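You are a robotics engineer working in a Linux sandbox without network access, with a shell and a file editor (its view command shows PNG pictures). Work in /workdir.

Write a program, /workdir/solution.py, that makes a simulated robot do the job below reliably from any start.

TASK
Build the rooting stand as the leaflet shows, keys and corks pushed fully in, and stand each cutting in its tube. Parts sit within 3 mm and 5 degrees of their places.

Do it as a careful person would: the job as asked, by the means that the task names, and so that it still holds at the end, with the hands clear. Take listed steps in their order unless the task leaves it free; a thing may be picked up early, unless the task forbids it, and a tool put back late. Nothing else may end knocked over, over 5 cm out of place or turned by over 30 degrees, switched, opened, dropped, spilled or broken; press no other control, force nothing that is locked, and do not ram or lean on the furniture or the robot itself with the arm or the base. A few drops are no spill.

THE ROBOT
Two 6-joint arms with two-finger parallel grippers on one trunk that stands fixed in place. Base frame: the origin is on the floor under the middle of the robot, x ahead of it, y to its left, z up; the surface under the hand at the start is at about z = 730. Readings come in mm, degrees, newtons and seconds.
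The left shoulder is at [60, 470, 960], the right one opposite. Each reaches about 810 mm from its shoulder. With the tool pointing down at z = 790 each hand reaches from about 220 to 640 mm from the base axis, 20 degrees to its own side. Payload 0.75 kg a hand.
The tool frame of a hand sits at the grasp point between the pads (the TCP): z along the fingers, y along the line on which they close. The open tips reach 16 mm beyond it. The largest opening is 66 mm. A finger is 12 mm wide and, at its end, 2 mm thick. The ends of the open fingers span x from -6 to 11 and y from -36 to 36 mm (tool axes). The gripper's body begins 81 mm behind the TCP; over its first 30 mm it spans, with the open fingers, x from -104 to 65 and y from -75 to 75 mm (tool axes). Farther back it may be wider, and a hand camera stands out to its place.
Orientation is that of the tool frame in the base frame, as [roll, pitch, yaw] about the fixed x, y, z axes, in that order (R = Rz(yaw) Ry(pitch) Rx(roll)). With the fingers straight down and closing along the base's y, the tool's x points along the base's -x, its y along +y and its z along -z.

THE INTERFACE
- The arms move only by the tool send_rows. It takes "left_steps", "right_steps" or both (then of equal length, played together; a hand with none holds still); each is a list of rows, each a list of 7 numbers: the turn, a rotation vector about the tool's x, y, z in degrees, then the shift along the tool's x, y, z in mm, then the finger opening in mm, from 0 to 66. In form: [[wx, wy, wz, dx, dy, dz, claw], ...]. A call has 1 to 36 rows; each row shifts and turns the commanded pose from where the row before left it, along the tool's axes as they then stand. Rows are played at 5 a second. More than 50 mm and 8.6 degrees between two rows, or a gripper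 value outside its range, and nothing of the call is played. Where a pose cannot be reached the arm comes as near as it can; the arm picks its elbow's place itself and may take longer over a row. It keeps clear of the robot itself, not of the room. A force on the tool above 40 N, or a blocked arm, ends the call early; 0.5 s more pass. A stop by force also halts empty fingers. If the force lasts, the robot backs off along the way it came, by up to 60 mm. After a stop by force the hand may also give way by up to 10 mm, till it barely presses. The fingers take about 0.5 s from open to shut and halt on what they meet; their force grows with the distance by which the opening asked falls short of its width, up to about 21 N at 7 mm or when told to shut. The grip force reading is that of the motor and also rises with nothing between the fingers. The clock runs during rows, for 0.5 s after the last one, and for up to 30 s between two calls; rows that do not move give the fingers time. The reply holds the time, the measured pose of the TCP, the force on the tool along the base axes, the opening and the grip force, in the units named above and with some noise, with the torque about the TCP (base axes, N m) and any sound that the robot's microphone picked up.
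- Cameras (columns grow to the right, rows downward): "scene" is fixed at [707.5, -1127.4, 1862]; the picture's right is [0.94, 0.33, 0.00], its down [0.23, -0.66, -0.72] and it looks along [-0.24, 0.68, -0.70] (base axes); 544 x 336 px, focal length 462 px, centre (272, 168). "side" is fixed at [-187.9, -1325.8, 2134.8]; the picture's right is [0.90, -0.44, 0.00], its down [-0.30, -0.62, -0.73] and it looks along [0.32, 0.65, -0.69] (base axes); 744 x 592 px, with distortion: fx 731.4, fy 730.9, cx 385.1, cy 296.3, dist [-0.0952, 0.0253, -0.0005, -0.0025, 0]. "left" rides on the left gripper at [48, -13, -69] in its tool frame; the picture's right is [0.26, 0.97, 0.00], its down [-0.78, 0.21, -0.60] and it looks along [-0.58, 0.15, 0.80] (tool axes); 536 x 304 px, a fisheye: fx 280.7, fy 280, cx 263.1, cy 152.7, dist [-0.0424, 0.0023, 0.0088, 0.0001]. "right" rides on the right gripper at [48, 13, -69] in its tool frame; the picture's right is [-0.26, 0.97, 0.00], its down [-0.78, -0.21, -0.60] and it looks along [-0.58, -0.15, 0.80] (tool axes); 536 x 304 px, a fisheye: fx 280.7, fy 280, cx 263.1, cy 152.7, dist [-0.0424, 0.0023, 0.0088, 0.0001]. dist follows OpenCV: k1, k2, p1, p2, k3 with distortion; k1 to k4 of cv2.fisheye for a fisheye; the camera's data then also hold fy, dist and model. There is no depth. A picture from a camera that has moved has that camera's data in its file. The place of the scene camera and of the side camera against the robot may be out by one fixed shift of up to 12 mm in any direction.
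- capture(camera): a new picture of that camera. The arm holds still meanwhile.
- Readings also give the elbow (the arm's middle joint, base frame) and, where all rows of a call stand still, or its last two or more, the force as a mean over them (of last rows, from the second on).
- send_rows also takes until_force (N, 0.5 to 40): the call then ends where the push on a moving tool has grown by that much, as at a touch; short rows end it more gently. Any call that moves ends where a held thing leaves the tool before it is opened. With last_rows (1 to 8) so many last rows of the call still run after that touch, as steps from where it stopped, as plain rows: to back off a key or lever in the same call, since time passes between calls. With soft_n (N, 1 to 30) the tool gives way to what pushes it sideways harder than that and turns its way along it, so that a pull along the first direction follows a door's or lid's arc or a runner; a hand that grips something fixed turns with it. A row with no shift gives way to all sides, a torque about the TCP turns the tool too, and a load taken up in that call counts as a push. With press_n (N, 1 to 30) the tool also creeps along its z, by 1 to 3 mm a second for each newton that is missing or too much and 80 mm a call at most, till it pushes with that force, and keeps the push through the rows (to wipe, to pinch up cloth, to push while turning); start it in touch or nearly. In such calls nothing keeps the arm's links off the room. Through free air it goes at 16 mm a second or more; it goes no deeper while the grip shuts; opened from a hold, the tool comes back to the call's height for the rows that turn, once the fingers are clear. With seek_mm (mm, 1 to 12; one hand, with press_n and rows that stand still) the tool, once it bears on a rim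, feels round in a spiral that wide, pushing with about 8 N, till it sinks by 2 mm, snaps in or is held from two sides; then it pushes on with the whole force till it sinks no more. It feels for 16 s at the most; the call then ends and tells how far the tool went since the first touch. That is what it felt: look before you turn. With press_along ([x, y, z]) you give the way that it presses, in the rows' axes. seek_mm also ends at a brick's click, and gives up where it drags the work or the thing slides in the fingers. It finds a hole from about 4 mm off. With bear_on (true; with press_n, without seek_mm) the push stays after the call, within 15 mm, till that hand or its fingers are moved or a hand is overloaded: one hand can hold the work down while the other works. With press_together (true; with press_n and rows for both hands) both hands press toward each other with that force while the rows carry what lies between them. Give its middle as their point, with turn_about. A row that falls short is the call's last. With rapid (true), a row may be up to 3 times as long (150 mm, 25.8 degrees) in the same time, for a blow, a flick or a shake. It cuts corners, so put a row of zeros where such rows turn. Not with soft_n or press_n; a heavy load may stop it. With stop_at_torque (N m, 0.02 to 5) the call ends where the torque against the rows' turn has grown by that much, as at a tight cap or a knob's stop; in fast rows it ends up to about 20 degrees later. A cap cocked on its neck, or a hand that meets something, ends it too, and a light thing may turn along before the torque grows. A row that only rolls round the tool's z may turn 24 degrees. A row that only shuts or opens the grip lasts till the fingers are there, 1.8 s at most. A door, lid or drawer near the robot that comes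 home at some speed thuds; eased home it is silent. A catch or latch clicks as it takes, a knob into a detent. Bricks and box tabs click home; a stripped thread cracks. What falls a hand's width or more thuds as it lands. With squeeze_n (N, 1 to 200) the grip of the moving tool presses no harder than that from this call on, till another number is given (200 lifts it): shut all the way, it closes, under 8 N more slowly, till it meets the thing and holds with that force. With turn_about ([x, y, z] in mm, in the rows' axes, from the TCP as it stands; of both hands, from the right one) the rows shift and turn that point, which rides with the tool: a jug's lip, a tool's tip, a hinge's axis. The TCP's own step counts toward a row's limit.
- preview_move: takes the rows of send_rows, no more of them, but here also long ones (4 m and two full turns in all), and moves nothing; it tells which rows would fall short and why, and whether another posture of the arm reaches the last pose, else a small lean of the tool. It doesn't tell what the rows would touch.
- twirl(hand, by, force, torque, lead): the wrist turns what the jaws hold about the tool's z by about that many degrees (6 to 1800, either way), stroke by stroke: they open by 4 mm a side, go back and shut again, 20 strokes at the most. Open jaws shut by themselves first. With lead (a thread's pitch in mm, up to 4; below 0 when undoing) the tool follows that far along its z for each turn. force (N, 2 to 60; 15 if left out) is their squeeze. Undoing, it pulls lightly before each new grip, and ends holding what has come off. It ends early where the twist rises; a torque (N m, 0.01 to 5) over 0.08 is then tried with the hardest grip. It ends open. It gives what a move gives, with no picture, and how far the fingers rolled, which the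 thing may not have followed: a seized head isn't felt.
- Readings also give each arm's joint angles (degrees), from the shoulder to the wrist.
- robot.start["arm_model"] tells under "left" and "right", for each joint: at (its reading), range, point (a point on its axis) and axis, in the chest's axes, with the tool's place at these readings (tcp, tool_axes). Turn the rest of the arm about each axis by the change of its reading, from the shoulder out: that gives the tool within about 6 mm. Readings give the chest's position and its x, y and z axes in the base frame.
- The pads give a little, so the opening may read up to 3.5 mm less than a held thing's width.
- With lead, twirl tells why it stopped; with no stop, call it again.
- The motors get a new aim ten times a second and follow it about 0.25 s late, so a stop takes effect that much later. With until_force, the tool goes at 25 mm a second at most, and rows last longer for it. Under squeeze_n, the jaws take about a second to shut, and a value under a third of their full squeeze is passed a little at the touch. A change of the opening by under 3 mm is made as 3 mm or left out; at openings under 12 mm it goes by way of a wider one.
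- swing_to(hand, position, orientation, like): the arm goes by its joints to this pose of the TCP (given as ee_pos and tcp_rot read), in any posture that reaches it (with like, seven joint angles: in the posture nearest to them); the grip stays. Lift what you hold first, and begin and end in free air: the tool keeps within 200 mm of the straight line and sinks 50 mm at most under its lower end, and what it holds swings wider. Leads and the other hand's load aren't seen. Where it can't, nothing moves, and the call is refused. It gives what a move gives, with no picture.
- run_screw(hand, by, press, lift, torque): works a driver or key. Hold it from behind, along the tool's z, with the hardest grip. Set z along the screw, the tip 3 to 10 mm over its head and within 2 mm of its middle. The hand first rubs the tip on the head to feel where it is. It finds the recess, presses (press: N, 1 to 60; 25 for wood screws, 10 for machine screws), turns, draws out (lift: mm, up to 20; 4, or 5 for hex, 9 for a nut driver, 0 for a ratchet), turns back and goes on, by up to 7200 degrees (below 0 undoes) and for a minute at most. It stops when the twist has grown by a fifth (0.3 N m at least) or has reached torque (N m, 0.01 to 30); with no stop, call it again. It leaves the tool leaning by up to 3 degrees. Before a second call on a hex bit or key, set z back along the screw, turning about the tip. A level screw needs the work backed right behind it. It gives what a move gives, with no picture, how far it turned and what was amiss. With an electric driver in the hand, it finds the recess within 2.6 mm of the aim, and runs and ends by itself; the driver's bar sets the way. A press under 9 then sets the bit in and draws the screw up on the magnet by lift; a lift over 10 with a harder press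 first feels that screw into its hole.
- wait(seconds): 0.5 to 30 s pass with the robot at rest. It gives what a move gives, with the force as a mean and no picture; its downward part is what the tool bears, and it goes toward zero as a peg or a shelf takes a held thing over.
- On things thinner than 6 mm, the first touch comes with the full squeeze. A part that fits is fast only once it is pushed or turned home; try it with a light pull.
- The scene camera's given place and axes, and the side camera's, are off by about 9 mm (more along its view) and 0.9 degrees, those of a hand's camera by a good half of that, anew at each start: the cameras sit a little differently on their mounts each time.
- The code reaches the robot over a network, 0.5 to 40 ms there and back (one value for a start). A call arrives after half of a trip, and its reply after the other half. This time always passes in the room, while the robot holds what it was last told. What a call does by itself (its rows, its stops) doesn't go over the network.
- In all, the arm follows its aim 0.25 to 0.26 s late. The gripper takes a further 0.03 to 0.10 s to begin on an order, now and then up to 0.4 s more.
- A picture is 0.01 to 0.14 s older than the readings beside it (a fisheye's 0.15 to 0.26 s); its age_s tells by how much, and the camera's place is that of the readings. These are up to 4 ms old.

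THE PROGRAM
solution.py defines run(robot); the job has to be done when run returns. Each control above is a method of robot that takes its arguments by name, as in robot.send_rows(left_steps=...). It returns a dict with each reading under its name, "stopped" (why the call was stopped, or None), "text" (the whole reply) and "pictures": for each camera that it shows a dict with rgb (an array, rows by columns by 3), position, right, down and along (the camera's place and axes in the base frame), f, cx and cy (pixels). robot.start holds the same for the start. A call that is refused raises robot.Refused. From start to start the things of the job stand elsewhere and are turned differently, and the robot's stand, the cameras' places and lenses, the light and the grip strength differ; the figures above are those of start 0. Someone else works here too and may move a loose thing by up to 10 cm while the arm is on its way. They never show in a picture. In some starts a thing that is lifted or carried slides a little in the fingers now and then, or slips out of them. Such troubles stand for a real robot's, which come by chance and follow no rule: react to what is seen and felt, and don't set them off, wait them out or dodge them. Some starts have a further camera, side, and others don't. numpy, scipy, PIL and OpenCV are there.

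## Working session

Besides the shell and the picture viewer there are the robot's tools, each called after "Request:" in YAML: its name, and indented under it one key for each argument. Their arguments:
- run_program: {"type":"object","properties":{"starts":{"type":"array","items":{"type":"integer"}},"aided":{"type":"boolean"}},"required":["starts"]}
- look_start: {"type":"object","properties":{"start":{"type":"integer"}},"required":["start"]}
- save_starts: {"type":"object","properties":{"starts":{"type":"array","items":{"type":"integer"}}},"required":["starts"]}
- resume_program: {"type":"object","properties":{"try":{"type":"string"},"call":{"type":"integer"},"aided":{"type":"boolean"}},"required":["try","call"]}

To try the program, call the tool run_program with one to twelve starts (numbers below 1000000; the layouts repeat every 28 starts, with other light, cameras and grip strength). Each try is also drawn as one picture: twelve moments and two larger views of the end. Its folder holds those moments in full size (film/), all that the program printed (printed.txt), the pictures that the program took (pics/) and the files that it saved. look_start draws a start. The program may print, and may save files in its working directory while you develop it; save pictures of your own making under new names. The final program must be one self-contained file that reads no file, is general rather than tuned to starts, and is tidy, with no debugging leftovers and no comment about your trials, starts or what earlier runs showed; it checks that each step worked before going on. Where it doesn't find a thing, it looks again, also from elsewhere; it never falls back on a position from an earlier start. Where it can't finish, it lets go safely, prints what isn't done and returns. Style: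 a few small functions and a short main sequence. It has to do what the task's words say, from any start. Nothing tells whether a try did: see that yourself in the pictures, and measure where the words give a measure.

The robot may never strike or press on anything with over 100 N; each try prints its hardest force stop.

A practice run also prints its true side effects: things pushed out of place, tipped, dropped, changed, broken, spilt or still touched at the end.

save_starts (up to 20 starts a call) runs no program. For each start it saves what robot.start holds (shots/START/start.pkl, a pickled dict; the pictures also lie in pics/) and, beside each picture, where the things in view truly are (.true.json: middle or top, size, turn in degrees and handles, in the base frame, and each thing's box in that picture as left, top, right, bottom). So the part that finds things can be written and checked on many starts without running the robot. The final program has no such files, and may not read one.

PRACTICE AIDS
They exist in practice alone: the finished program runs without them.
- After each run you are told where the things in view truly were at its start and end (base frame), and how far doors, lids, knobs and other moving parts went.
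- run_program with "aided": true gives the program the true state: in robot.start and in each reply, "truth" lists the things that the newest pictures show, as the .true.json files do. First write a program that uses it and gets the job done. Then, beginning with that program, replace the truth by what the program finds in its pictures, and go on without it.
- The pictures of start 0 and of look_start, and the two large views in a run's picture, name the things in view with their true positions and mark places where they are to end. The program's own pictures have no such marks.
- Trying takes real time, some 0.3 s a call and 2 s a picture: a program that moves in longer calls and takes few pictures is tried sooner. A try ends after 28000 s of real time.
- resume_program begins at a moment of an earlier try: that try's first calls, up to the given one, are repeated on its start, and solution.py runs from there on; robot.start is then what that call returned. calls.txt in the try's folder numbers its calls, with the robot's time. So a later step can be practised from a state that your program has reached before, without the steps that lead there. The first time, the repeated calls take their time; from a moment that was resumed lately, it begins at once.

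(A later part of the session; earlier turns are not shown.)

Request:
run_program:
  starts: [168,169,170,171,172,173,174,175,176,177,178,179]
  aided: false

```text
start 168: the program ran to its end; ended at 961 s after 474 calls; force stops 0; side effects: none; picture: runs/026_start168/film.png
truly, at the start (base frame, mm): stand base middle [501.0, 36.0, 740.0], turned -92.0 degrees; stand upright middle [468.0, 202.0, 794.0], turned -90.0 degrees; tenon key middle [368.0, 151.0, 745.0], turned -69.0 degrees; stand upright middle [556.0, 202.0, 794.0], turned -90.0 degrees; tenon key middle [258.0, 293.0, 745.0], turned -166.0 degrees; wide rail middle [470.0, 354.0, 743.0], turned 0.0 degrees; narrow rail middle [470.0, 274.0, 743.0], turned 0.0 degrees; rooting tube middle [285.0, -250.0, 788.0], turned 83.0 degrees; green cutting middle [442.0, -270.0, 830.0], turned -30.0 degrees; rooting tube middle [573.0, -190.0, 788.0], turned -12.0 degrees; purple cutting middle [543.0, -268.0, 832.0], turned -30.0 degrees; rooting tube middle [525.0, -198.0, 788.0], turned 112.0 degrees; red cutting middle [342.0, -270.0, 829.0], turned -30.0 degrees; cork collar middle [282.0, -116.0, 748.0], turned 126.0 degrees; cork collar middle [371.0, -191.0, 748.0], turned 47.0 degrees; cork collar middle [621.0, -293.0, 742.0], turned -28.0 degrees
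truly, at the end (base frame, mm): stand base middle [344.0, 20.0, 740.0], turned -150.0 degrees; stand upright middle [427.0, 68.0, 787.0], turned 30.0 degrees; tenon key middle [368.0, 151.0, 745.0], turned -69.0 degrees; stand upright middle [263.0, -28.0, 787.0], turned -151.0 degrees; tenon key middle [258.0, 293.0, 745.0], turned -166.0 degrees; wide rail middle [349.0, 11.0, 827.0], turned 26.0 degrees; narrow rail middle [470.0, 274.0, 743.0], turned 0.0 degrees; rooting tube middle [285.0, -250.0, 788.0], turned 83.0 degrees; green cutting middle [442.0, -270.0, 830.0], turned -30.0 degrees; rooting tube middle [573.0, -190.0, 788.0], turned -12.0 degrees; purple cutting middle [543.0, -268.0, 832.0], turned -30.0 degrees; rooting tube middle [525.0, -198.0, 788.0], turned 112.0 degrees; red cutting middle [342.0, -270.0, 829.0], turned -30.0 degrees; cork collar middle [282.0, -116.0, 748.0], turned 126.0 degrees; cork collar middle [371.0, -191.0, 748.0], turned 47.0 degrees; cork collar middle [621.0, -293.0, 742.0], turned -28.0 degrees
Trouble: the wide rail has slipped out of the fingers.
Trouble: the wide rail has slipped out of the fingers.
Trouble: the upright isn't in its place.
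Trouble: the upright isn't to be seen.
Trouble: no upright is to be found.
Trouble: no upright is to be found.
Not done: wide rail, narrow rail, key, key, tube, tube, tube, cork, cork, cork, green cutting, purple cutting, red cutting, the last check of the keys.

start 169: the program ran to its end; ended at 2111 s after 1259 calls; force stops 0; side effects: none; picture: runs/026_start169/film.png
truly, at the start (base frame, mm): stand base middle [453.0, -24.0, 740.0], turned 179.0 degrees; stand upright middle [465.0, 149.0, 794.0], turned -91.0 degrees; tenon key middle [339.0, 171.0, 749.0], turned 166.0 degrees; stand upright middle [553.0, 148.0, 794.0], turned -91.0 degrees; tenon key middle [338.0, 118.0, 749.0], turned -66.0 degrees; wide rail middle [412.0, 302.0, 743.0], turned -5.0 degrees; narrow rail middle [468.0, 221.0, 743.0], turned -1.0 degrees; rooting tube middle [388.0, -246.0, 788.0], turned -32.0 degrees; green cutting middle [437.0, -319.0, 830.0], turned -30.0 degrees; rooting tube middle [278.0, -388.0, 778.0], turned -125.0 degrees; purple cutting middle [538.0, -315.0, 832.0], turned -30.0 degrees; rooting tube middle [599.0, -236.0, 788.0], turned -54.0 degrees; red cutting middle [337.0, -317.0, 829.0], turned -30.0 degrees; cork collar middle [318.0, -236.0, 748.0], turned 113.0 degrees; cork collar middle [578.0, -171.0, 748.0], turned 60.0 degrees; cork collar middle [365.0, -134.0, 740.0], turned -167.0 degrees
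truly, at the end (base frame, mm): stand base middle [387.0, -43.0, 740.0], turned -143.0 degrees; stand upright middle [465.0, 149.0, 794.0], turned -93.0 degrees; tenon key middle [339.0, 171.0, 749.0], turned 166.0 degrees; stand upright middle [553.0, 148.0, 794.0], turned -91.0 degrees; tenon key middle [338.0, 118.0, 749.0], turned -66.0 degrees; wide rail middle [412.0, 302.0, 743.0], turned -5.0 degrees; narrow rail middle [468.0, 221.0, 743.0], turned -1.0 degrees; rooting tube middle [388.0, -246.0, 788.0], turned -32.0 degrees; green cutting middle [437.0, -319.0, 830.0], turned -30.0 degrees; rooting tube middle [278.0, -388.0, 778.0], turned -124.0 degrees; purple cutting middle [538.0, -315.0, 832.0], turned -30.0 degrees; rooting tube middle [599.0, -236.0, 788.0], turned -54.0 degrees; red cutting middle [337.0, -317.0, 829.0], turned -30.0 degrees; cork collar middle [318.0, -236.0, 748.0], turned 113.0 degrees; cork collar middle [578.0, -171.0, 748.0], turned 60.0 degrees; cork collar middle [365.0, -134.0, 740.0], turned -167.0 degrees
Trouble: the upright won't go in.
Trouble: the upright won't go in.
Trouble: the upright won't go in.
Trouble: the upright won't go in.
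Trouble: the upright won't go in.
Trouble: the upright won't go in.
Not done: upright, upright, wide rail, narrow rail, key, key, tube, tube, tube, cork, cork, cork, green cutting, purple cutting, red cutting, the last check of the keys.

start 170: the program ran to its end; ended at 1796 s after 864 calls; force stops 0; side effects: none; picture: runs/026_start170/film.png
truly, at the start (base frame, mm): stand base middle [540.0, 48.0, 740.0], turned 167.0 degrees; stand upright middle [468.0, 252.0, 794.0], turned -90.0 degrees; tenon key middle [264.0, 235.0, 746.0], turned 167.0 degrees; stand upright middle [556.0, 252.0, 794.0], turned -90.0 degrees; tenon key middle [326.0, 315.0, 749.0], turned -98.0 degrees; wide rail middle [470.0, 404.0, 743.0], turned 0.0 degrees; narrow rail middle [470.0, 324.0, 743.0], turned 0.0 degrees; rooting tube middle [547.0, -140.0, 788.0], turned -42.0 degrees; green cutting middle [435.0, -222.0, 830.0], turned -32.0 degrees; rooting tube middle [664.0, -220.0, 743.0], turned -90.0 degrees; purple cutting middle [536.0, -221.0, 832.0], turned -32.0 degrees; rooting tube middle [280.0, -64.0, 788.0], turned -155.0 degrees; red cutting middle [335.0, -216.0, 829.0], turned -32.0 degrees; cork collar middle [254.0, -229.0, 742.0], turned -101.0 degrees; cork collar middle [345.0, -35.0, 742.0], turned -63.0 degrees; cork collar middle [298.0, -148.0, 748.0], turned -114.0 degrees
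truly, at the end (base frame, mm): stand base middle [337.0, 54.0, 740.0], turned -150.0 degrees; stand upright middle [419.0, 100.0, 787.0], turned -150.0 degrees; tenon key middle [264.0, 235.0, 746.0], turned 168.0 degrees; stand upright middle [255.0, 6.0, 787.0], turned 30.0 degrees; tenon key middle [326.0, 315.0, 749.0], turned -98.0 degrees; wide rail middle [335.0, 56.0, 803.0], turned 30.0 degrees; narrow rail middle [470.0, 324.0, 743.0], turned 0.0 degrees; rooting tube middle [547.0, -140.0, 788.0], turned -42.0 degrees; green cutting middle [435.0, -222.0, 830.0], turned -32.0 degrees; rooting tube middle [664.0, -220.0, 743.0], turned -90.0 degrees; purple cutting middle [536.0, -221.0, 832.0], turned -32.0 degrees; rooting tube middle [280.0, -64.0, 788.0], turned -155.0 degrees; red cutting middle [335.0, -216.0, 829.0], turned -32.0 degrees; cork collar middle [254.0, -229.0, 742.0], turned -101.0 degrees; cork collar middle [345.0, -35.0, 742.0], turned -63.0 degrees; cork collar middle [298.0, -148.0, 748.0], turned -114.0 degrees
Trouble: the wide rail has slipped out of the fingers.
Trouble: the wide rail isn't in its place.
Trouble: the wide rail isn't in its place.
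Trouble: the wide rail isn't in its place.
Trouble: the wide rail isn't in its place.
Trouble: the wide rail isn't in its place.
Not done: wide rail, narrow rail, key, key, tube, tube, tube, cork, cork, cork, green cutting, purple cutting, red cutting, the last check of the keys.

start 171: the program ran to its end; ended at 2015 s after 1085 calls; force stops 0; side effects: none; picture: runs/026_start171/film.png
truly, at the start (base frame, mm): stand base middle [483.0, 41.0, 740.0], turned 132.0 degrees; stand upright middle [468.0, 202.0, 794.0], turned -90.0 degrees; tenon key middle [257.0, 191.0, 745.0], turned -143.0 degrees; stand upright middle [556.0, 202.0, 794.0], turned -90.0 degrees; tenon key middle [337.0, 174.0, 749.0], turned -136.0 degrees; wide rail middle [470.0, 354.0, 743.0], turned 0.0 degrees; narrow rail middle [470.0, 274.0, 743.0], turned 0.0 degrees; rooting tube middle [272.0, -160.0, 780.0], turned 103.0 degrees; green cutting middle [449.0, -264.0, 830.0], turned -30.0 degrees; rooting tube middle [601.0, -126.0, 788.0], turned 99.0 degrees; purple cutting middle [550.0, -261.0, 832.0], turned -30.0 degrees; rooting tube middle [321.0, -165.0, 788.0], turned 59.0 degrees; red cutting middle [350.0, -261.0, 829.0], turned -30.0 degrees; cork collar middle [264.0, -85.0, 740.0], turned -47.0 degrees; cork collar middle [629.0, -250.0, 742.0], turned -29.0 degrees; cork collar middle [432.0, -187.0, 748.0], turned 24.0 degrees
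truly, at the end (base frame, mm): stand base middle [349.0, 16.0, 740.0], turned -152.0 degrees; stand upright middle [265.0, -29.0, 787.0], turned -152.0 degrees; tenon key middle [434.0, 61.0, 827.0], turned -151.0 degrees; stand upright middle [433.0, 61.0, 787.0], turned 28.0 degrees; tenon key middle [264.0, -30.0, 827.0], turned 28.0 degrees; wide rail middle [349.0, 16.0, 778.0], turned 28.0 degrees; narrow rail middle [349.0, 16.0, 811.0], turned 28.0 degrees; rooting tube middle [349.0, 15.0, 786.0], turned 28.0 degrees; green cutting middle [394.0, 41.0, 827.0], turned -126.0 degrees; rooting tube middle [303.0, -9.0, 786.0], turned 127.0 degrees; purple cutting middle [350.0, 15.0, 829.0], turned -98.0 degrees; rooting tube middle [395.0, 40.0, 786.0], turned 107.0 degrees; red cutting middle [303.0, -9.0, 826.0], turned 116.0 degrees; cork collar middle [349.0, 15.0, 837.0], turned 170.0 degrees; cork collar middle [303.0, -9.0, 837.0], turned 112.0 degrees; cork collar middle [395.0, 40.0, 837.0], turned 151.0 degrees
Trouble: the cork has been moved, or something is in the fingers' way.
Trouble: the cork has been moved, or something is in the fingers' way.
Trouble: the red cutting has been moved, or something is in the fingers' way.
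The stand is built, and each cutting stands in its tube.

start 172: the program ran to its end; ended at 2115 s after 1174 calls; force stops 0; side effects: none; picture: runs/026_start172/film.png
truly, at the start (base frame, mm): stand base middle [485.0, 81.0, 740.0], turned -169.0 degrees; stand upright middle [518.0, 252.0, 794.0], turned -90.0 degrees; tenon key middle [486.0, 210.0, 737.0], turned -176.0 degrees; stand upright middle [606.0, 252.0, 794.0], turned -90.0 degrees; tenon key middle [295.0, 227.0, 737.0], turned -121.0 degrees; wide rail middle [520.0, 404.0, 743.0], turned 0.0 degrees; narrow rail middle [520.0, 324.0, 743.0], turned 0.0 degrees; rooting tube middle [441.0, -156.0, 788.0], turned 113.0 degrees; green cutting middle [491.0, -229.0, 830.0], turned -32.0 degrees; rooting tube middle [593.0, -169.0, 788.0], turned 111.0 degrees; purple cutting middle [592.0, -228.0, 832.0], turned -32.0 degrees; rooting tube middle [414.0, 3.0, 756.0], turned -176.0 degrees; red cutting middle [391.0, -224.0, 829.0], turned -32.0 degrees; cork collar middle [315.0, -140.0, 740.0], turned 61.0 degrees; cork collar middle [676.0, -132.0, 742.0], turned 101.0 degrees; cork collar middle [608.0, -100.0, 748.0], turned -143.0 degrees
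truly, at the end (base frame, mm): stand base middle [384.0, 54.0, 740.0], turned -149.0 degrees; stand upright middle [466.0, 102.0, 787.0], turned -149.0 degrees; tenon key middle [467.0, 103.0, 827.0], turned -149.0 degrees; stand upright middle [303.0, 6.0, 787.0], turned 31.0 degrees; tenon key middle [301.0, 5.0, 827.0], turned 31.0 degrees; wide rail middle [385.0, 54.0, 777.0], turned 30.0 degrees; narrow rail middle [385.0, 55.0, 811.0], turned 30.0 degrees; rooting tube middle [384.0, 54.0, 786.0], turned -105.0 degrees; green cutting middle [428.0, 82.0, 827.0], turned -130.0 degrees; rooting tube middle [340.0, 28.0, 786.0], turned -178.0 degrees; purple cutting middle [384.0, 54.0, 829.0], turned -121.0 degrees; rooting tube middle [429.0, 81.0, 786.0], turned -175.0 degrees; red cutting middle [341.0, 28.0, 826.0], turned 102.0 degrees; cork collar middle [429.0, 81.0, 837.0], turned -58.0 degrees; cork collar middle [340.0, 28.0, 837.0], turned -128.0 degrees; cork collar middle [384.0, 54.0, 837.0], turned -104.0 degrees
The stand is built, and each cutting stands in its tube.

start 173: the program ran to its end; ended at 1817 s after 1012 calls; force stops 0; side effects: none; picture: runs/026_start173/film.png
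truly, at the start (base frame, mm): stand base middle [498.0, -8.0, 740.0], turned 13.0 degrees; stand upright middle [513.0, 141.0, 794.0], turned -90.0 degrees; tenon key middle [399.0, 126.0, 749.0], turned -57.0 degrees; stand upright middle [601.0, 142.0, 794.0], turned -90.0 degrees; tenon key middle [317.0, 208.0, 749.0], turned -159.0 degrees; wide rail middle [515.0, 293.0, 743.0], turned 0.0 degrees; narrow rail middle [515.0, 213.0, 743.0], turned 0.0 degrees; rooting tube middle [575.0, -245.0, 788.0], turned -47.0 degrees; green cutting middle [487.0, -319.0, 830.0], turned -30.0 degrees; rooting tube middle [330.0, -282.0, 788.0], turned -57.0 degrees; purple cutting middle [588.0, -315.0, 832.0], turned -30.0 degrees; rooting tube middle [611.0, -175.0, 788.0], turned 153.0 degrees; red cutting middle [387.0, -317.0, 829.0], turned -30.0 degrees; cork collar middle [364.0, -131.0, 740.0], turned -32.0 degrees; cork collar middle [335.0, -334.0, 748.0], turned 9.0 degrees; cork collar middle [443.0, -260.0, 748.0], turned 15.0 degrees
truly, at the end (base frame, mm): stand base middle [393.0, 13.0, 740.0], turned 29.0 degrees; stand upright middle [477.0, 58.0, 787.0], turned 29.0 degrees; tenon key middle [309.0, -33.0, 827.0], turned 28.0 degrees; stand upright middle [310.0, -32.0, 787.0], turned -151.0 degrees; tenon key middle [478.0, 59.0, 827.0], turned -151.0 degrees; wide rail middle [393.0, 13.0, 778.0], turned 29.0 degrees; narrow rail middle [393.0, 13.0, 811.0], turned -152.0 degrees; rooting tube middle [439.0, 38.0, 786.0], turned 43.0 degrees; green cutting middle [437.0, 39.0, 827.0], turned -129.0 degrees; rooting tube middle [393.0, 14.0, 786.0], turned 25.0 degrees; purple cutting middle [394.0, 13.0, 828.0], turned -104.0 degrees;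 rooting tube middle [348.0, -11.0, 786.0], turned 152.0 degrees; red cutting middle [348.0, -10.0, 826.0], turned 104.0 degrees; cork collar middle [393.0, 14.0, 837.0], turned -54.0 degrees; cork collar middle [348.0, -11.0, 837.0], turned 58.0 degrees; cork collar middle [439.0, 38.0, 837.0], turned 101.0 degrees
Trouble: the narrow rail has been moved, or something is in the fingers' way.
The stand is built, and each cutting stands in its tube.

start 174: the program ran to its end; ended at 2281 s after 1257 calls; force stops 1, the hardest at 40 N; side effects: none; picture: runs/026_start174/film.png
truly, at the start (base frame, mm): stand base middle [526.0, 135.0, 740.0], turned -96.0 degrees; stand upright middle [468.0, 302.0, 794.0], turned -90.0 degrees; tenon key middle [311.0, 405.0, 749.0], turned 14.0 degrees; stand upright middle [556.0, 302.0, 794.0], turned -90.0 degrees; tenon key middle [246.0, 300.0, 737.0], turned 130.0 degrees; wide rail middle [470.0, 454.0, 743.0], turned 0.0 degrees; narrow rail middle [470.0, 374.0, 743.0], turned 0.0 degrees; rooting tube middle [448.0, -92.0, 788.0], turned -31.0 degrees; green cutting middle [435.0, -174.0, 830.0], turned -31.0 degrees; rooting tube middle [656.0, -66.0, 743.0], turned -96.0 degrees; purple cutting middle [536.0, -171.0, 832.0], turned -31.0 degrees; rooting tube middle [321.0, 69.0, 743.0], turned 1.0 degrees; red cutting middle [336.0, -170.0, 829.0], turned -31.0 degrees; cork collar middle [371.0, -109.0, 748.0], turned -99.0 degrees; cork collar middle [276.0, -132.0, 748.0], turned 146.0 degrees; cork collar middle [530.0, -116.0, 748.0], turned -49.0 degrees
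truly, at the end (base frame, mm): stand base middle [352.0, 108.0, 740.0], turned -150.0 degrees; stand upright middle [434.0, 156.0, 787.0], turned 31.0 degrees; tenon key middle [269.0, 58.0, 827.0], turned 31.0 degrees; stand upright middle [270.0, 59.0, 787.0], turned 31.0 degrees; tenon key middle [435.0, 156.0, 827.0], turned -149.0 degrees; wide rail middle [352.0, 108.0, 778.0], turned 31.0 degrees; narrow rail middle [352.0, 107.0, 811.0], turned 31.0 degrees; rooting tube middle [397.0, 134.0, 786.0], turned 78.0 degrees; green cutting middle [396.0, 133.0, 827.0], turned -48.0 degrees; rooting tube middle [308.0, 81.0, 786.0], turned 46.0 degrees; purple cutting middle [353.0, 108.0, 829.0], turned -84.0 degrees; rooting tube middle [352.0, 108.0, 786.0], turned 16.0 degrees; red cutting middle [309.0, 82.0, 826.0], turned 81.0 degrees; cork collar middle [352.0, 108.0, 837.0], turned 1.0 degrees; cork collar middle [397.0, 134.0, 837.0], turned -24.0 degrees; cork collar middle [308.0, 81.0, 837.0], turned 21.0 degrees
Trouble: the tube has been moved, or something is in the fingers' way.
The stand is built, and each cutting stands in its tube.

start 175: the program ran to its end; ended at 1902 s after 1070 calls; force stops 0; side effects: none; picture: runs/026_start175/film.png
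truly, at the start (base frame, mm): stand base middle [459.0, 38.0, 740.0], turned -148.0 degrees; stand upright middle [461.0, 190.0, 794.0], turned -93.0 degrees; tenon key middle [371.0, 191.0, 749.0], turned -93.0 degrees; stand upright middle [549.0, 186.0, 794.0], turned -93.0 degrees; tenon key middle [314.0, 287.0, 749.0], turned -72.0 degrees; wide rail middle [470.0, 341.0, 743.0], turned -3.0 degrees; narrow rail middle [467.0, 261.0, 743.0], turned -3.0 degrees; rooting tube middle [306.0, -201.0, 788.0], turned 128.0 degrees; green cutting middle [437.0, -269.0, 830.0], turned -30.0 degrees; rooting tube middle [391.0, -182.0, 788.0], turned 79.0 degrees; purple cutting middle [538.0, -265.0, 832.0], turned -30.0 degrees; rooting tube middle [603.0, -198.0, 788.0], turned -123.0 degrees; red cutting middle [337.0, -267.0, 829.0], turned -30.0 degrees; cork collar middle [616.0, -134.0, 743.0], turned -61.0 degrees; cork collar middle [295.0, -112.0, 748.0], turned -64.0 degrees; cork collar middle [257.0, -256.0, 742.0], turned -97.0 degrees
truly, at the end (base frame, mm): stand base middle [344.0, 22.0, 740.0], turned -150.0 degrees; stand upright middle [426.0, 69.0, 787.0], turned -150.0 degrees; tenon key middle [426.0, 70.0, 827.0], turned -150.0 degrees; stand upright middle [261.0, -26.0, 787.0], turned -150.0 degrees; tenon key middle [261.0, -26.0, 827.0], turned 31.0 degrees; wide rail middle [344.0, 22.0, 777.0], turned 30.0 degrees; narrow rail middle [344.0, 21.0, 811.0], turned -150.0 degrees; rooting tube middle [343.0, 22.0, 786.0], turned -69.0 degrees; green cutting middle [390.0, 47.0, 827.0], turned 81.0 degrees; rooting tube middle [389.0, 48.0, 786.0], turned -50.0 degrees; purple cutting middle [344.0, 21.0, 828.0], turned -87.0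 degrees; rooting tube middle [298.0, -4.0, 786.0], turned -77.0 degrees; red cutting middle [300.0, -3.0, 826.0], turned 85.0 degrees; cork collar middle [298.0, -4.0, 837.0], turned 69.0 degrees; cork collar middle [389.0, 48.0, 837.0], turned -148.0 degrees; cork collar middle [343.0, 22.0, 837.0], turned 177.0 degrees
Trouble: the green cutting has been moved, or something is in the fingers' way.
The stand is built, and each cutting stands in its tube.

start 176: the program ran to its end; ended at 2002 s after 1117 calls; force stops 0; side effects: none; picture: runs/026_start176/film.png
truly, at the start (base frame, mm): stand base middle [506.0, 22.0, 740.0], turned 169.0 degrees; stand upright middle [518.0, 152.0, 794.0], turned -90.0 degrees; tenon key middle [297.0, 114.0, 737.0], turned -93.0 degrees; stand upright middle [606.0, 152.0, 794.0], turned -90.0 degrees; tenon key middle [451.0, 136.0, 749.0], turned -43.0 degrees; wide rail middle [520.0, 304.0, 743.0], turned 0.0 degrees; narrow rail middle [520.0, 224.0, 743.0], turned 0.0 degrees; rooting tube middle [572.0, -218.0, 788.0], turned -162.0 degrees; green cutting middle [487.0, -319.0, 830.0], turned -30.0 degrees; rooting tube middle [575.0, -261.0, 788.0], turned 8.0 degrees; purple cutting middle [588.0, -315.0, 832.0], turned -30.0 degrees; rooting tube middle [700.0, -217.0, 767.0], turned 159.0 degrees; red cutting middle [387.0, -317.0, 829.0], turned -30.0 degrees; cork collar middle [310.0, -352.0, 740.0], turned 119.0 degrees; cork collar middle [344.0, -137.0, 742.0], turned -24.0 degrees; cork collar middle [469.0, -228.0, 748.0], turned -81.0 degrees
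truly, at the end (base frame, mm): stand base middle [386.0, 19.0, 740.0], turned -151.0 degrees; stand upright middle [470.0, 65.0, 787.0], turned 29.0 degrees; tenon key middle [471.0, 66.0, 827.0], turned -151.0 degrees; stand upright middle [304.0, -27.0, 787.0], turned -151.0 degrees; tenon key middle [302.0, -27.0, 827.0], turned 29.0 degrees; wide rail middle [387.0, 19.0, 778.0], turned -151.0 degrees; narrow rail middle [387.0, 19.0, 811.0], turned 29.0 degrees; rooting tube middle [432.0, 45.0, 786.0], turned -58.0 degrees; green cutting middle [431.0, 45.0, 827.0], turned -112.0 degrees; rooting tube middle [386.0, 19.0, 786.0], turned 81.0 degrees; purple cutting middle [387.0, 19.0, 828.0], turned -100.0 degrees; rooting tube middle [341.0, -5.0, 786.0], turned -16.0 degrees; red cutting middle [340.0, -5.0, 826.0], turned -124.0 degrees; cork collar middle [341.0, -5.0, 837.0], turned 165.0 degrees; cork collar middle [432.0, 45.0, 837.0], turned -34.0 degrees; cork collar middle [386.0, 19.0, 837.0], turned 81.0 degrees
The stand is built, and each cutting stands in its tube.

start 177: the program ran to its end; ended at 1872 s after 1044 calls; force stops 0; side effects: none; picture: runs/026_start177/film.png
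truly, at the start (base frame, mm): stand base middle [500.0, -32.0, 740.0], turned -41.0 degrees; stand upright middle [468.0, 152.0, 794.0], turned -90.0 degrees; tenon key middle [272.0, 115.0, 741.0], turned 120.0 degrees; stand upright middle [556.0, 152.0, 794.0], turned -90.0 degrees; tenon key middle [256.0, 235.0, 745.0], turned 150.0 degrees; wide rail middle [470.0, 304.0, 743.0], turned 0.0 degrees; narrow rail middle [470.0, 224.0, 743.0], turned 0.0 degrees; rooting tube middle [527.0, -265.0, 788.0], turned -111.0 degrees; green cutting middle [437.0, -332.0, 830.0], turned -30.0 degrees; rooting tube middle [342.0, -258.0, 788.0], turned 148.0 degrees; purple cutting middle [538.0, -328.0, 832.0], turned -30.0 degrees; rooting tube middle [672.0, -323.0, 743.0], turned 89.0 degrees; red cutting middle [338.0, -328.0, 829.0], turned -30.0 degrees; cork collar middle [282.0, -303.0, 748.0], turned -166.0 degrees; cork collar middle [306.0, -133.0, 740.0], turned 153.0 degrees; cork collar middle [590.0, -260.0, 748.0], turned 104.0 degrees
truly, at the end (base frame, mm): stand base middle [340.0, 9.0, 740.0], turned 28.0 degrees; stand upright middle [424.0, 53.0, 787.0], turned 28.0 degrees; tenon key middle [425.0, 53.0, 827.0], turned -152.0 degrees; stand upright middle [256.0, -36.0, 787.0], turned -152.0 degrees; tenon key middle [255.0, -36.0, 827.0], turned 28.0 degrees; wide rail middle [340.0, 9.0, 777.0], turned -152.0 degrees; narrow rail middle [340.0, 8.0, 811.0], turned 28.0 degrees; rooting tube middle [339.0, 8.0, 786.0], turned -20.0 degrees; green cutting middle [387.0, 34.0, 827.0], turned 117.0 degrees; rooting tube middle [386.0, 33.0, 786.0], turned 42.0 degrees; purple cutting middle [340.0, 7.0, 829.0], turned -110.0 degrees;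 rooting tube middle [294.0, -15.0, 786.0], turned -91.0 degrees; red cutting middle [293.0, -15.0, 826.0], turned -123.0 degrees; cork collar middle [294.0, -15.0, 837.0], turned -100.0 degrees; cork collar middle [386.0, 33.0, 837.0], turned 137.0 degrees; cork collar middle [339.0, 8.0, 837.0], turned -120.0 degrees
The stand is built, and each cutting stands in its tube.

start 178: the program ran to its end; ended at 1914 s after 1035 calls; force stops 1, the hardest at 40 N; side effects: none; picture: runs/026_start178/film.png
truly, at the start (base frame, mm): stand base middle [461.0, 38.0, 740.0], turned -149.0 degrees; stand upright middle [518.0, 202.0, 794.0], turned -90.0 degrees; tenon key middle [668.0, 184.0, 741.0], turned -90.0 degrees; stand upright middle [606.0, 202.0, 794.0], turned -90.0 degrees; tenon key middle [357.0, 298.0, 749.0], turned -155.0 degrees; wide rail middle [520.0, 354.0, 743.0], turned 0.0 degrees; narrow rail middle [520.0, 274.0, 743.0], turned 0.0 degrees; rooting tube middle [651.0, -135.0, 788.0], turned 179.0 degrees; green cutting middle [487.0, -269.0, 830.0], turned -30.0 degrees; rooting tube middle [466.0, -212.0, 788.0], turned 39.0 degrees; purple cutting middle [588.0, -265.0, 832.0], turned -30.0 degrees; rooting tube middle [729.0, -280.0, 743.0], turned 87.0 degrees; red cutting middle [387.0, -267.0, 829.0], turned -30.0 degrees; cork collar middle [614.0, -197.0, 748.0], turned 6.0 degrees; cork collar middle [307.0, -290.0, 742.0], turned -62.0 degrees; cork collar middle [309.0, -164.0, 740.0], turned -116.0 degrees
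truly, at the end (base frame, mm): stand base middle [387.0, 21.0, 740.0], turned -149.0 degrees; stand upright middle [469.0, 71.0, 787.0], turned 31.0 degrees; tenon key middle [469.0, 71.0, 827.0], turned -149.0 degrees; stand upright middle [306.0, -28.0, 787.0], turned -149.0 degrees; tenon key middle [304.0, -28.0, 827.0], turned 30.0 degrees; wide rail middle [388.0, 22.0, 777.0], turned -149.0 degrees; narrow rail middle [387.0, 22.0, 811.0], turned 31.0 degrees; rooting tube middle [387.0, 21.0, 786.0], turned -80.0 degrees; green cutting middle [431.0, 49.0, 827.0], turned -132.0 degrees; rooting tube middle [432.0, 48.0, 786.0], turned -163.0 degrees; purple cutting middle [388.0, 21.0, 828.0], turned -104.0 degrees; rooting tube middle [342.0, -5.0, 786.0], turned -102.0 degrees; red cutting middle [342.0, -4.0, 826.0], turned 179.0 degrees; cork collar middle [432.0, 48.0, 837.0], turned 101.0 degrees; cork collar middle [342.0, -5.0, 837.0], turned -164.0 degrees; cork collar middle [387.0, 21.0, 837.0], turned 156.0 degrees
Trouble: the tube has been moved, or something is in the fingers' way.
Trouble: the tube has been moved, or something is in the fingers' way.
Trouble: the tube has been moved, or something is in the fingers' way.
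The stand is built, and each cutting stands in its tube.

start 179: the program ran to its end; ended at 1779 s after 998 calls; force stops 0; side effects: none; picture: runs/026_start179/film.png
truly, at the start (base frame, mm): stand base middle [493.0, 26.0, 740.0], turned -2.0 degrees; stand upright middle [514.0, 146.0, 794.0], turned -89.0 degrees; tenon key middle [375.0, 208.0, 749.0], turned 81.0 degrees; stand upright middle [602.0, 147.0, 794.0], turned -89.0 degrees; tenon key middle [318.0, 107.0, 747.0], turned 23.0 degrees; wide rail middle [513.0, 298.0, 743.0], turned 1.0 degrees; narrow rail middle [515.0, 218.0, 743.0], turned 1.0 degrees; rooting tube middle [622.0, -211.0, 788.0], turned -66.0 degrees; green cutting middle [499.0, -327.0, 830.0], turned -29.0 degrees; rooting tube middle [623.0, -160.0, 788.0], turned 152.0 degrees; purple cutting middle [600.0, -321.0, 832.0], turned -29.0 degrees; rooting tube middle [342.0, -223.0, 788.0], turned -175.0 degrees; red cutting middle [399.0, -327.0, 829.0], turned -29.0 degrees; cork collar middle [324.0, -324.0, 742.0], turned -67.0 degrees; cork collar middle [332.0, -132.0, 740.0], turned -137.0 degrees; cork collar middle [470.0, -235.0, 748.0], turned 11.0 degrees
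truly, at the end (base frame, mm): stand base middle [387.0, 11.0, 740.0], turned 29.0 degrees; stand upright middle [470.0, 57.0, 787.0], turned 29.0 degrees; tenon key middle [303.0, -35.0, 827.0], turned 29.0 degrees; stand upright middle [303.0, -34.0, 787.0], turned -151.0 degrees; tenon key middle [470.0, 58.0, 827.0], turned -151.0 degrees; wide rail middle [387.0, 11.0, 777.0], turned -151.0 degrees; narrow rail middle [386.0, 11.0, 811.0], turned 29.0 degrees; rooting tube middle [387.0, 11.0, 786.0], turned -54.0 degrees; green cutting middle [430.0, 38.0, 827.0], turned -117.0 degrees; rooting tube middle [341.0, -14.0, 786.0], turned -175.0 degrees; purple cutting middle [387.0, 11.0, 828.0], turned -96.0 degrees; rooting tube middle [432.0, 37.0, 786.0], turned -132.0 degrees; red cutting middle [340.0, -14.0, 826.0], turned -92.0 degrees; cork collar middle [341.0, -14.0, 837.0], turned -169.0 degrees; cork collar middle [432.0, 37.0, 837.0], turned 140.0 degrees; cork collar middle [387.0, 11.0, 837.0], turned -180.0 degrees
Trouble: the upright has been moved, or something is in the fingers' way.
The stand is built, and each cutting stands in its tube.
```

View /workdir/runs/026_start169/film.png

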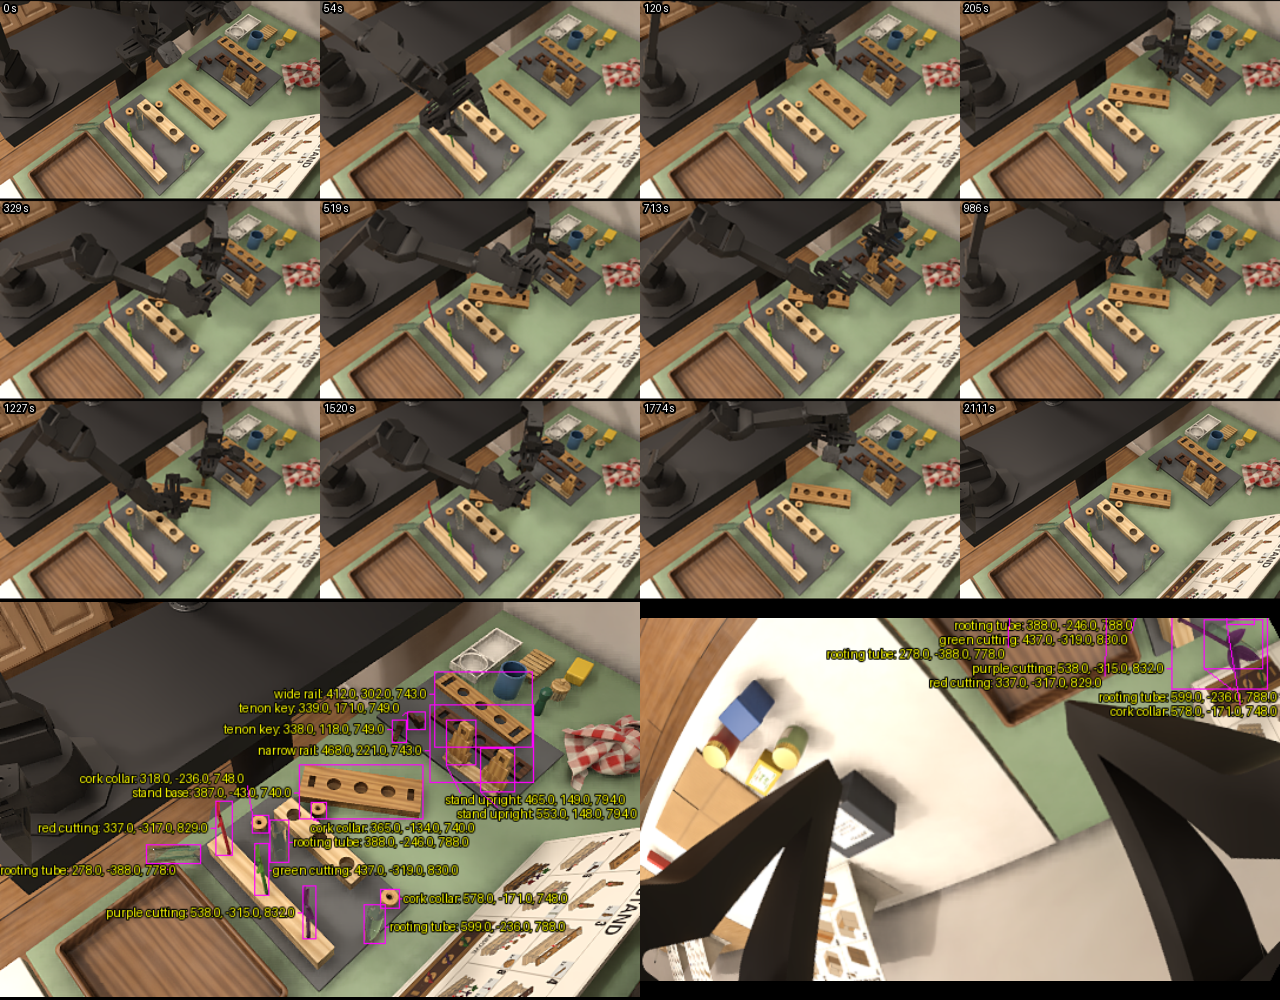

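```bash
cd /workdir; cat w/cl.py; echo ------; cat w/c6.py; echo -----; cat w/pm.py; echo ----; cat w/cr.py; echo; cat w/x_dev.py
```

```text
# replay of clean runs from their pictures
exec(open('/workdir/w/off.py').read()); import json
def grid(ims,cols):
    ims=ims+[0*ims[0]]*(-len(ims)%cols); cv2.imwrite('/workdir/w/a.png',np.vstack([np.hstack(ims[i:i+cols]) for i in range(0,len(ims),cols)]))
def clean(run):
    s=run.split('start')[1]; rb=Stub(pickle.load(open(f'/workdir/shots/{s}/start.pkl','rb'))); job=Job(rb)
    files={int(f.split('/')[-1].split('_')[0]):f for f in glob.glob(f'/workdir/runs/{run}/pics/*t.png')}
    def view(n,w=65.9):
        f=files[n]; side=f[:-4].split('_')[-1]; p=json.load(open(f[:-3]+'json')); p['rgb']=cv2.imread(f)[...,::-1]
        a=job.arms[side=='right']; a.width=w; rb.next={'pictures':{side:p}}; return a.look()
    c=f'/workdir/w/cl_{s}.pkl'; ns=sorted(files)[1:25]
    if not os.path.exists(c):
        for a in job.arms: a.reading=PARK*MIRROR[a.side]
        views=[]
        for n in ns:
            views.append(view(n)); a=views[-1].arm; a.reading=PARK*MIRROR[a.side]
        parts=calibrate(job.arms,views)
        pickle.dump(([[x.x for x in(*a.offsets,a.mount[1])] for a in job.arms],[a.table_tone for a in job.arms],[(p.kind.name,p.pose) for p in parts]),open(c,'wb'))
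    cal,tones,parts=pickle.load(open(c,'rb'))
    for a,xs,t in zip(job.arms,cal,tones):
        a.table_tone=t
        for x,y in zip((*a.offsets,a.mount[1]),xs): x.x=y
    K={k.name:k for k in(*KN.values(),LEFT_MAT,RIGHT_MAT)}
    return job,view,[Part(K[n],M) for n,M in parts]
def rel(b,p):
    M=inv(b.pose)@p.pose; return f"{M[:3,3].round(1)} z{(M[:2,2]/DEG).round(1)} h{np.arctan2(M[1,0],M[0,0])/DEG:.1f}"
------
exec(open('/workdir/w/cl.py').read())
job,view,parts=clean('022_start115'); R=job.arms[1]
b=search(BASE,[view(n) for n in(161,164,166)],[],(300,460,-60,100))[0]; M=b.pose; print(b.middle,b.score)
b=job.base=Part(BASE,M@turn(z=np.pi*(M[0,0]<0))); job.parts+=[b,*parts[3:]]+[Part(s.kind,b.pose@s.place,b) for s in FRAME_STEPS+KEY_STEPS+TUBE_STEPS]
cork=None; ims=[]
for ns in((937,939,940),(948,949),(956,958,959),(967,968),(979,981,982),(1002,1004,1005)):
    view(ns[-1],27.6)
    if cork is None:
        c=apply(R.pose,PAD[:3,3]); print(c); mat=min(parts[3:],key=lambda p:norm(p.middle-c)); print(mat.kind.name)
        best=None
        vs=[view(n) for n in ns[:-1]]+[view(ns[-1],27.6)]
        for a in range(-60,61,15):
            p=Part(CORK,R.pose@PAD@turn(y=np.pi+a*DEG)@shift(z=-16.5),R); track([p],vs,[p],R.pose@PAD@turn(x=np.pi/2),(7,7,10),(2,2,1),(1.5,1.5,4),.7)
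            if best is None or p.match>best.match: best=p
        cork=best; job.parts.append(cork)
    vs=[view(n) for n in ns[:-1]]+[view(ns[-1],27.6)]
    job.track_anchor(mat,vs)
    track([cork],vs,job.parts,R.pose@PAD@turn(x=np.pi/2),(7,7,10),(2,2,1),(1.5,1.5,4),.7)
    print(ns[-1],cork.pose[:3,3].round(1),'foot',round(apply(cork.pose,CORK.solid.corners)[:,2].min()-TABLE,1),f'tilt{np.arccos(cork.pose[2,2])/DEG:.0f} m{cork.match:.2f} mat{mat.match:.2f}',mat.pose[:3,3].round(1))
-----
import sys,glob,cv2,numpy as np
# pm.py run from to cols scale [side]: montage of the program's raw pictures
run,a,b,cols,sc=sys.argv[1],int(sys.argv[2]),int(sys.argv[3]),int(sys.argv[4]),float(sys.argv[5])
fs=[f for f in sorted(glob.glob(f'/workdir/runs/{run}/pics/*.png'),key=lambda f:int(f.split('/')[-1].split('_')[0])) if a<=int(f.split('/')[-1].split('_')[0])<=b and (len(sys.argv)<7 or sys.argv[6] in f)]
ims=[cv2.putText(cv2.resize((255*(cv2.imread(f)/255)**.7).astype(np.uint8),None,fx=sc,fy=sc,interpolation=cv2.INTER_AREA),f.split('/')[-1][:-4],(4,14),0,.45,(0,255,255)) for f in fs]
ims+=[0*ims[0]]*(-len(ims)%cols)
cv2.imwrite('/workdir/w/a.png',np.vstack([np.hstack(ims[i:i+cols]) for i in range(0,len(ims),cols)])); print(len(fs))
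----
import sys,glob,cv2,numpy as np
# cr.py run cols zoom  name:x:y:r ...
run,cols,out=sys.argv[1],int(sys.argv[2]),int(sys.argv[3]); ims=[]
for a in sys.argv[4:]:
    n,x,y,r=a.split(':'); x,y,r=int(x),int(y),int(r)
    f=glob.glob(f'/workdir/runs/{run}/pics/{int(n):03d}_*.png')[0]
    im=cv2.copyMakeBorder(cv2.imread(f),200,200,200,200,0)[y-r+200:y+r+200,x-r+200:x+r+200]
    im=cv2.resize((255*(im/255)**.65).astype(np.uint8),(out,out),interpolation=cv2.INTER_CUBIC)
    ims.append(cv2.putText(im,n,(4,14),0,.5,(0,255,255)))
ims+=[0*ims[0]]*(-len(ims)%cols)
cv2.imwrite('/workdir/w/a.png',np.vstack([np.hstack(ims[i:i+cols]) for i in range(0,len(ims),cols)]))

import sys,pickle,time,os,io,json,traceback; sys.path.insert(0,'/workdir/w'); import rec
np.set_printoptions(precision=1,suppress=True,linewidth=200)
CFG=json.load(open('/workdir/w/cfg.json'))
KINDS={k.name:k for k in(BASE,WIDE_RAIL,NARROW_RAIL,UPRIGHT,KEY,TUBE,CORK,*CUTTINGS,LEFT_MAT,RIGHT_MAT,TRAY,LEAFLET,GAP,CLUTTER,PLATFORM.kind,HAND_BULK,FOREARM)}
CLASSES={c.__name__:c for c in(Job,Arm,Part,Slack,Step,Move,View)}
LOG=None; T0=time.process_time()
def log(*a):
    if LOG: print(f'[{ROBOT.n}]',*a,file=LOG,flush=True)
class Saver(pickle.Pickler):
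    def persistent_id(s,o):
        if isinstance(o,Kind): return 'k'+o.name
        if isinstance(o,rec.Rec): return 'robot'
        if isinstance(o,type) and o.__name__ in CLASSES: return 'c'+o.__name__
    def reducer_override(s,o):
        if type(o) in(Job,Arm,Part,Slack): return object.__new__,(type(o),),o.__dict__
        if type(o) is View: return object.__new__,(View,),dict(o.__dict__,shades={},rgb=o.rgb.astype(np.float16))
        return NotImplemented
def restore(path,robot):
    class L(pickle.Unpickler):
        def persistent_load(s,i): return robot if i=='robot' else KINDS[i[1:]] if i[0]=='k' else CLASSES[i[1:]]
    return L(open(path,'rb')).load()
def dpose(A,B): D=inv(B)@A; return np.r_[A[:3,3]-B[:3,3],B[:3,:3]@rotvec(D)/DEG]
def brief(M): return f"({M[0,3]:.0f},{M[1,3]:.0f},{M[2,3]-TABLE:.0f})t{np.arccos(np.clip(M[2,2],-1,1))/DEG:.0f}h{np.arctan2(M[1,0],M[0,0])/DEG:.0f}"
def wrap(owner,name,after):
    f=getattr(owner,name) if not isinstance(owner,dict) else owner[name]
    def g(*a,**k):
        r=f(*a,**k); after(r,*a,**k); return r
    owner.__setitem__(name,g) if isinstance(owner,dict) else setattr(owner,name,g)
def said():
    t=ROBOT.last['text']; return ' '.join(l[:160] for l in t.split('\n') if any(w in l.lower() for w in('heard','stopped','reach','click','felt','seek','press')))
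def rel(job,p):
    M=inv(job.base.pose)@p.pose; return f"{M[:3,3]} z{M[:2,2]/DEG} h{np.arctan2(M[1,0],M[0,0])/DEG:.1f}"
def true_rel(p=None):
    T=ROBOT.last.get('truth') or []; b=[t for t in T if t['name']=='stand base']
    if not b: return ''
    B=shift(*b[0]['centre'])@turn(z=b[0]['yaw']*DEG)@shift(z=-10); out='TRUE '
    for t in T:
        c=apply(inv(B),t['centre'])
        if t is not b[0] and (p is None or t['name'].split()[-1] in(p.kind.name.split()[-1],'collar'*(p.kind is CORK)) and norm(np.array(t['centre'])-p.middle)<30+60*(p.kind in CUTTINGS)) and abs(c[0])<150 and abs(c[1])<30: out+=f"{t['name'][-4:]}{c.round()}t{t['tilt']} "
    return out
def true_abs(p):
    T=[t for t in ROBOT.last.get('truth') or [] if t['name'].split()[-1] in(p.kind.name.split()[-1],'collar'*(p.kind is CORK))]
    if not T: return ''
    t=min(T,key=lambda t:norm(t['centre']-p.middle)); return f"TRUE d{(p.middle-t['centre']).round()}t{t.get('tilt')}"
def dump(name,job,views):
    for i,v in enumerate(views):
        im=cv2.resize((255*(np.clip(v.rgb[...,::-1],0,255)/255)**.7).astype(np.uint8),None,fx=2,fy=2,interpolation=cv2.INTER_CUBIC)
        for p in job.parts:
            if p.kind in PINCHES and norm(p.middle-v.eye)<330:
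                for u in (v.project(apply(p.pose_in(v),seen_edges(v,p,job.parts)[0]))+.5)*2-.5: cv2.circle(im,(int(round(u[0])),int(round(u[1]))),1,(255,255,0) if not isinstance(p.holder,Arm) else(0,0,255),-1)
        cv2.imwrite(f'd{ROBOT.n:04d}_{name}{i}.jpg',im)
wrap(Arm,'line',lambda r,a,t,*x,**k: log('  line',dpose(a.pose,t),'F',a.force,'' if r else 'STOP',said()))
wrap(Arm,'grip',lambda r,a,o,*f: log('  grip',o,a.width,said()))
wrap(Job,'travel',lambda r,j,a,q: log('  go' if r else 'NOWAY',a.side,(q/DEG).round(),'err',dpose(a.pose,tool_pose(a.side,q))[:3],said()))
wrap(globals(),'search',lambda r,k,*a,**kw: log('search',k.name,[f'{brief(p.pose)} {p.score:.2f}/{p.likeness:.2f}' for p in r]))
wrap(Job,'locate',lambda r,j,p: (log('located',p.kind.name,brief(p.pose),true_abs(p)),CFG.get('dump') and dump('loc',j,r)))
wrap(Job,'set_aside',lambda r,j,p,*a: log('aside',p.kind.name,brief(p.pose),true_abs(p)))
wrap(Job,'aside',lambda m,j,p,*a: log('plan',f'{m.comfort:.4f}',m.comfort and (m.arm.side,brief(m.end))))
wrap(Job,'take',lambda r,j,p,m,*a: log('took',p.kind.name,f'm{p.match:.2f} comfort {m.comfort:.2f} w{m.width} lean {np.arccos(-m.arm.pose[2,2])/DEG:.0f} {m.arm.side}',brief(p.pose)))
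def _sight(vs,j,p,an,n):
    log('sight',rel(j,p),f'm{p.match:.2f} hand',(inv(p.holder.pose)@p.pose)[:3,3],'base',brief(an.pose),f'{an.match:.2f}',true_rel(p))
    if CFG.get('dump'): dump('sight',j,vs)
wrap(Job,'sight',_sight)
def _check(r,j,p,*a):
    log('checked',f'{r:.1f}',rel(j,p),f'm{p.match:.2f} base {j.base.match:.2f}',true_rel(p))
    if CFG.get('dump'): dump('check',j,LAST[-2:])
import collections; LAST=[]; wrap(Arm,'look',lambda r,a: (LAST.append(r),LAST.__delitem__(slice(0,-4)))); wrap(Job,'check',_check)
wrap(Arm,'send',lambda r,a,aims,**k: ('press_n' in k or k.get('squeeze_n',200)<200 or 'heard' in ROBOT.last) and log('  pushed' if k else '  heard',brief(a.pose),a.force,a.width,said()))
_ren=Arm.renew_aim
def renew(a):
    if not a.aim_known: M=a.pose; _ren(a); log('  renew',a.aim_known,dpose(a.pose,M),said())
Arm.renew_aim=renew
wrap(Job,'look_all_over',lambda r,j,k: log('allover',k.name,[brief(p.pose) for p in r]))
wrap(Job,'track_anchor',lambda r,j,an,v: an.match<.64 and log('  weak anchor',f'{an.match:.2f}',brief(an.pose)))
wrap(globals(),'shows',lambda r,p,*a: r or log('  notshown',p.kind.name,f'{p.match:.2f}',true_rel(p)))
OVER=[]; ME=os.getcwd().split('start')[-1]; _cl=closed_look; BLIND=[]
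def closed_look(e,v): return 0 if BLIND==[1] else _cl(e,v)
def _mouth(r,j,t,v):
    if ME in CFG.get('flip',[]) and not BLIND and abs(t.pose[2,2])<.15: BLIND.append(1); t.put(t.pose@END_FOR_END); t.right_way=.35; log('FLIPPED')
    log('mouth',f'{t.right_way:.2f}',brief(t.pose))
wrap(Job,'find_mouth',_mouth)
wrap(Job,'work_over',lambda r,j,s,h,o: (log('over',s.kind.name,true_rel()[-200:]*(s.kind is TUBE)),s.kind is TUBE and BLIND and BLIND.append(1)))
wrap(Job,'squeeze_key',lambda r,j,s,o: log('squeezed',r.side,(inv(j.base.pose)@r.pose)[:3,2],true_rel()[:0]))
SIGHTS=collections.Counter(); DONE=set()
def _skew(vs,j,p,an,n):
    if an is j.base and p.kind in RAILS:
        SIGHTS[STAGE[0]]+=1; E=apply(inv(an.pose)@p.pose,[[95,0,0],[-95,0,0]])-[[95,0,0],[-95,0,0]]-[0,0,(42.8,75.8)[p.kind is NARROW_RAIL]]; log('ends',*E)
        for st,k,x,y,a in CFG.get('skew',{}).get(ME,[]):
            if (st,k)==(STAGE[0],SIGHTS[st]): an.put(an.pose@shift(x,y)@turn(z=a*DEG)); log('SKEW',x,y,a)
wrap(Job,'sight',_skew)
_insert=Job.insert
def insert(j,p,an,s):
    if an is j.base and STAGE[0] not in DONE:
        DONE.add(STAGE[0])
        if STAGE[0] in CFG.get('hook',{}).get(ME,[]): s=s._replace(stages=[(28.1,22.5)],loose=23); log('HOOK')
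        if STAGE[0] in CFG.get('refuse',{}).get(ME,[]): raise Failed('injected')
    return _insert(j,p,an,s)
Job.insert=insert
_feel=Job.feel_hold; STAGE=[0,0]
def feel(j):
    if ROBOT.n>CFG.get('cap',1500) and not OVER: OVER.append(1); raise RuntimeError('too many calls')
    if j.held():
        STAGE[1]+=1
        if STAGE in CFG.get('drop',{}).get(os.getcwd().split('start')[-1],[]):
            p=j.held()[0]; log('DROP',p.kind.name,brief(p.pose),rel(j,p)); a=p.holder; a.grip(min(p.width+14,66)); a.send([a.aim]*3); p.width=2*a.width+1
    _feel(j)
Job.feel_hold=feel
_init=Failed.__init__
Failed.__init__=lambda s,m: (_init(s,m),log('FAIL',m))[0]
def run(robot):
    global LOG,ROBOT
    ROBOT=robot=rec.Rec(robot); LOG=open('log.txt','w')
    if CFG.get('resume'):
        robot.n,first,job=restore('/workdir/runs/'+CFG['resume'],robot)
    else: first,job=0,Job(robot)
    for a in job.arms: a.aim_known=not CFG.get('renew')
    fits=lambda steps:[lambda s=s: job.attempt(job.fit,s) for s in steps]+[job.go_over_keys]
    stages=[lambda:job.attempt(job.survey),lambda:job.attempt(job.move_base)]+fits(FRAME_STEPS+KEY_STEPS)+fits(TUBE_STEPS+CORK_STEPS)+fits(CUTTING_STEPS)
    try:
        for i in range(first,min(CFG.get('stop',99),len(stages))):
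            pickle.dump([(p.kind.name,p.pose) for p in job.parts],open(f'parts{i}.pkl','wb')); log('==== stage',i,f'cpu {time.process_time()-T0:.0f}'); STAGE[:]=i,0; stages[i]()
            Saver(open(f'ck{i+1}.pkl','wb')).dump((robot.n,i+1,job)); log('ck',i+1)
    except BaseException: log(traceback.format_exc()); print(traceback.format_exc()[-100:])
    for a in job.arms:
        with suppress(Failed): job.park(a)
    log('end',true_rel())
```

Request:
save_starts:
  starts: [168,169,170]

```text
shots/168: start.pkl, pics/000_scene.true.json, pics/000_right.true.json, pics/000_left.true.json, pics/000_side.true.json
shots/169: start.pkl, pics/000_scene.true.json, pics/000_right.true.json, pics/000_left.true.json, pics/000_side.true.json
shots/170: start.pkl, pics/000_scene.true.json, pics/000_right.true.json, pics/000_left.true.json, pics/000_side.true.json
```

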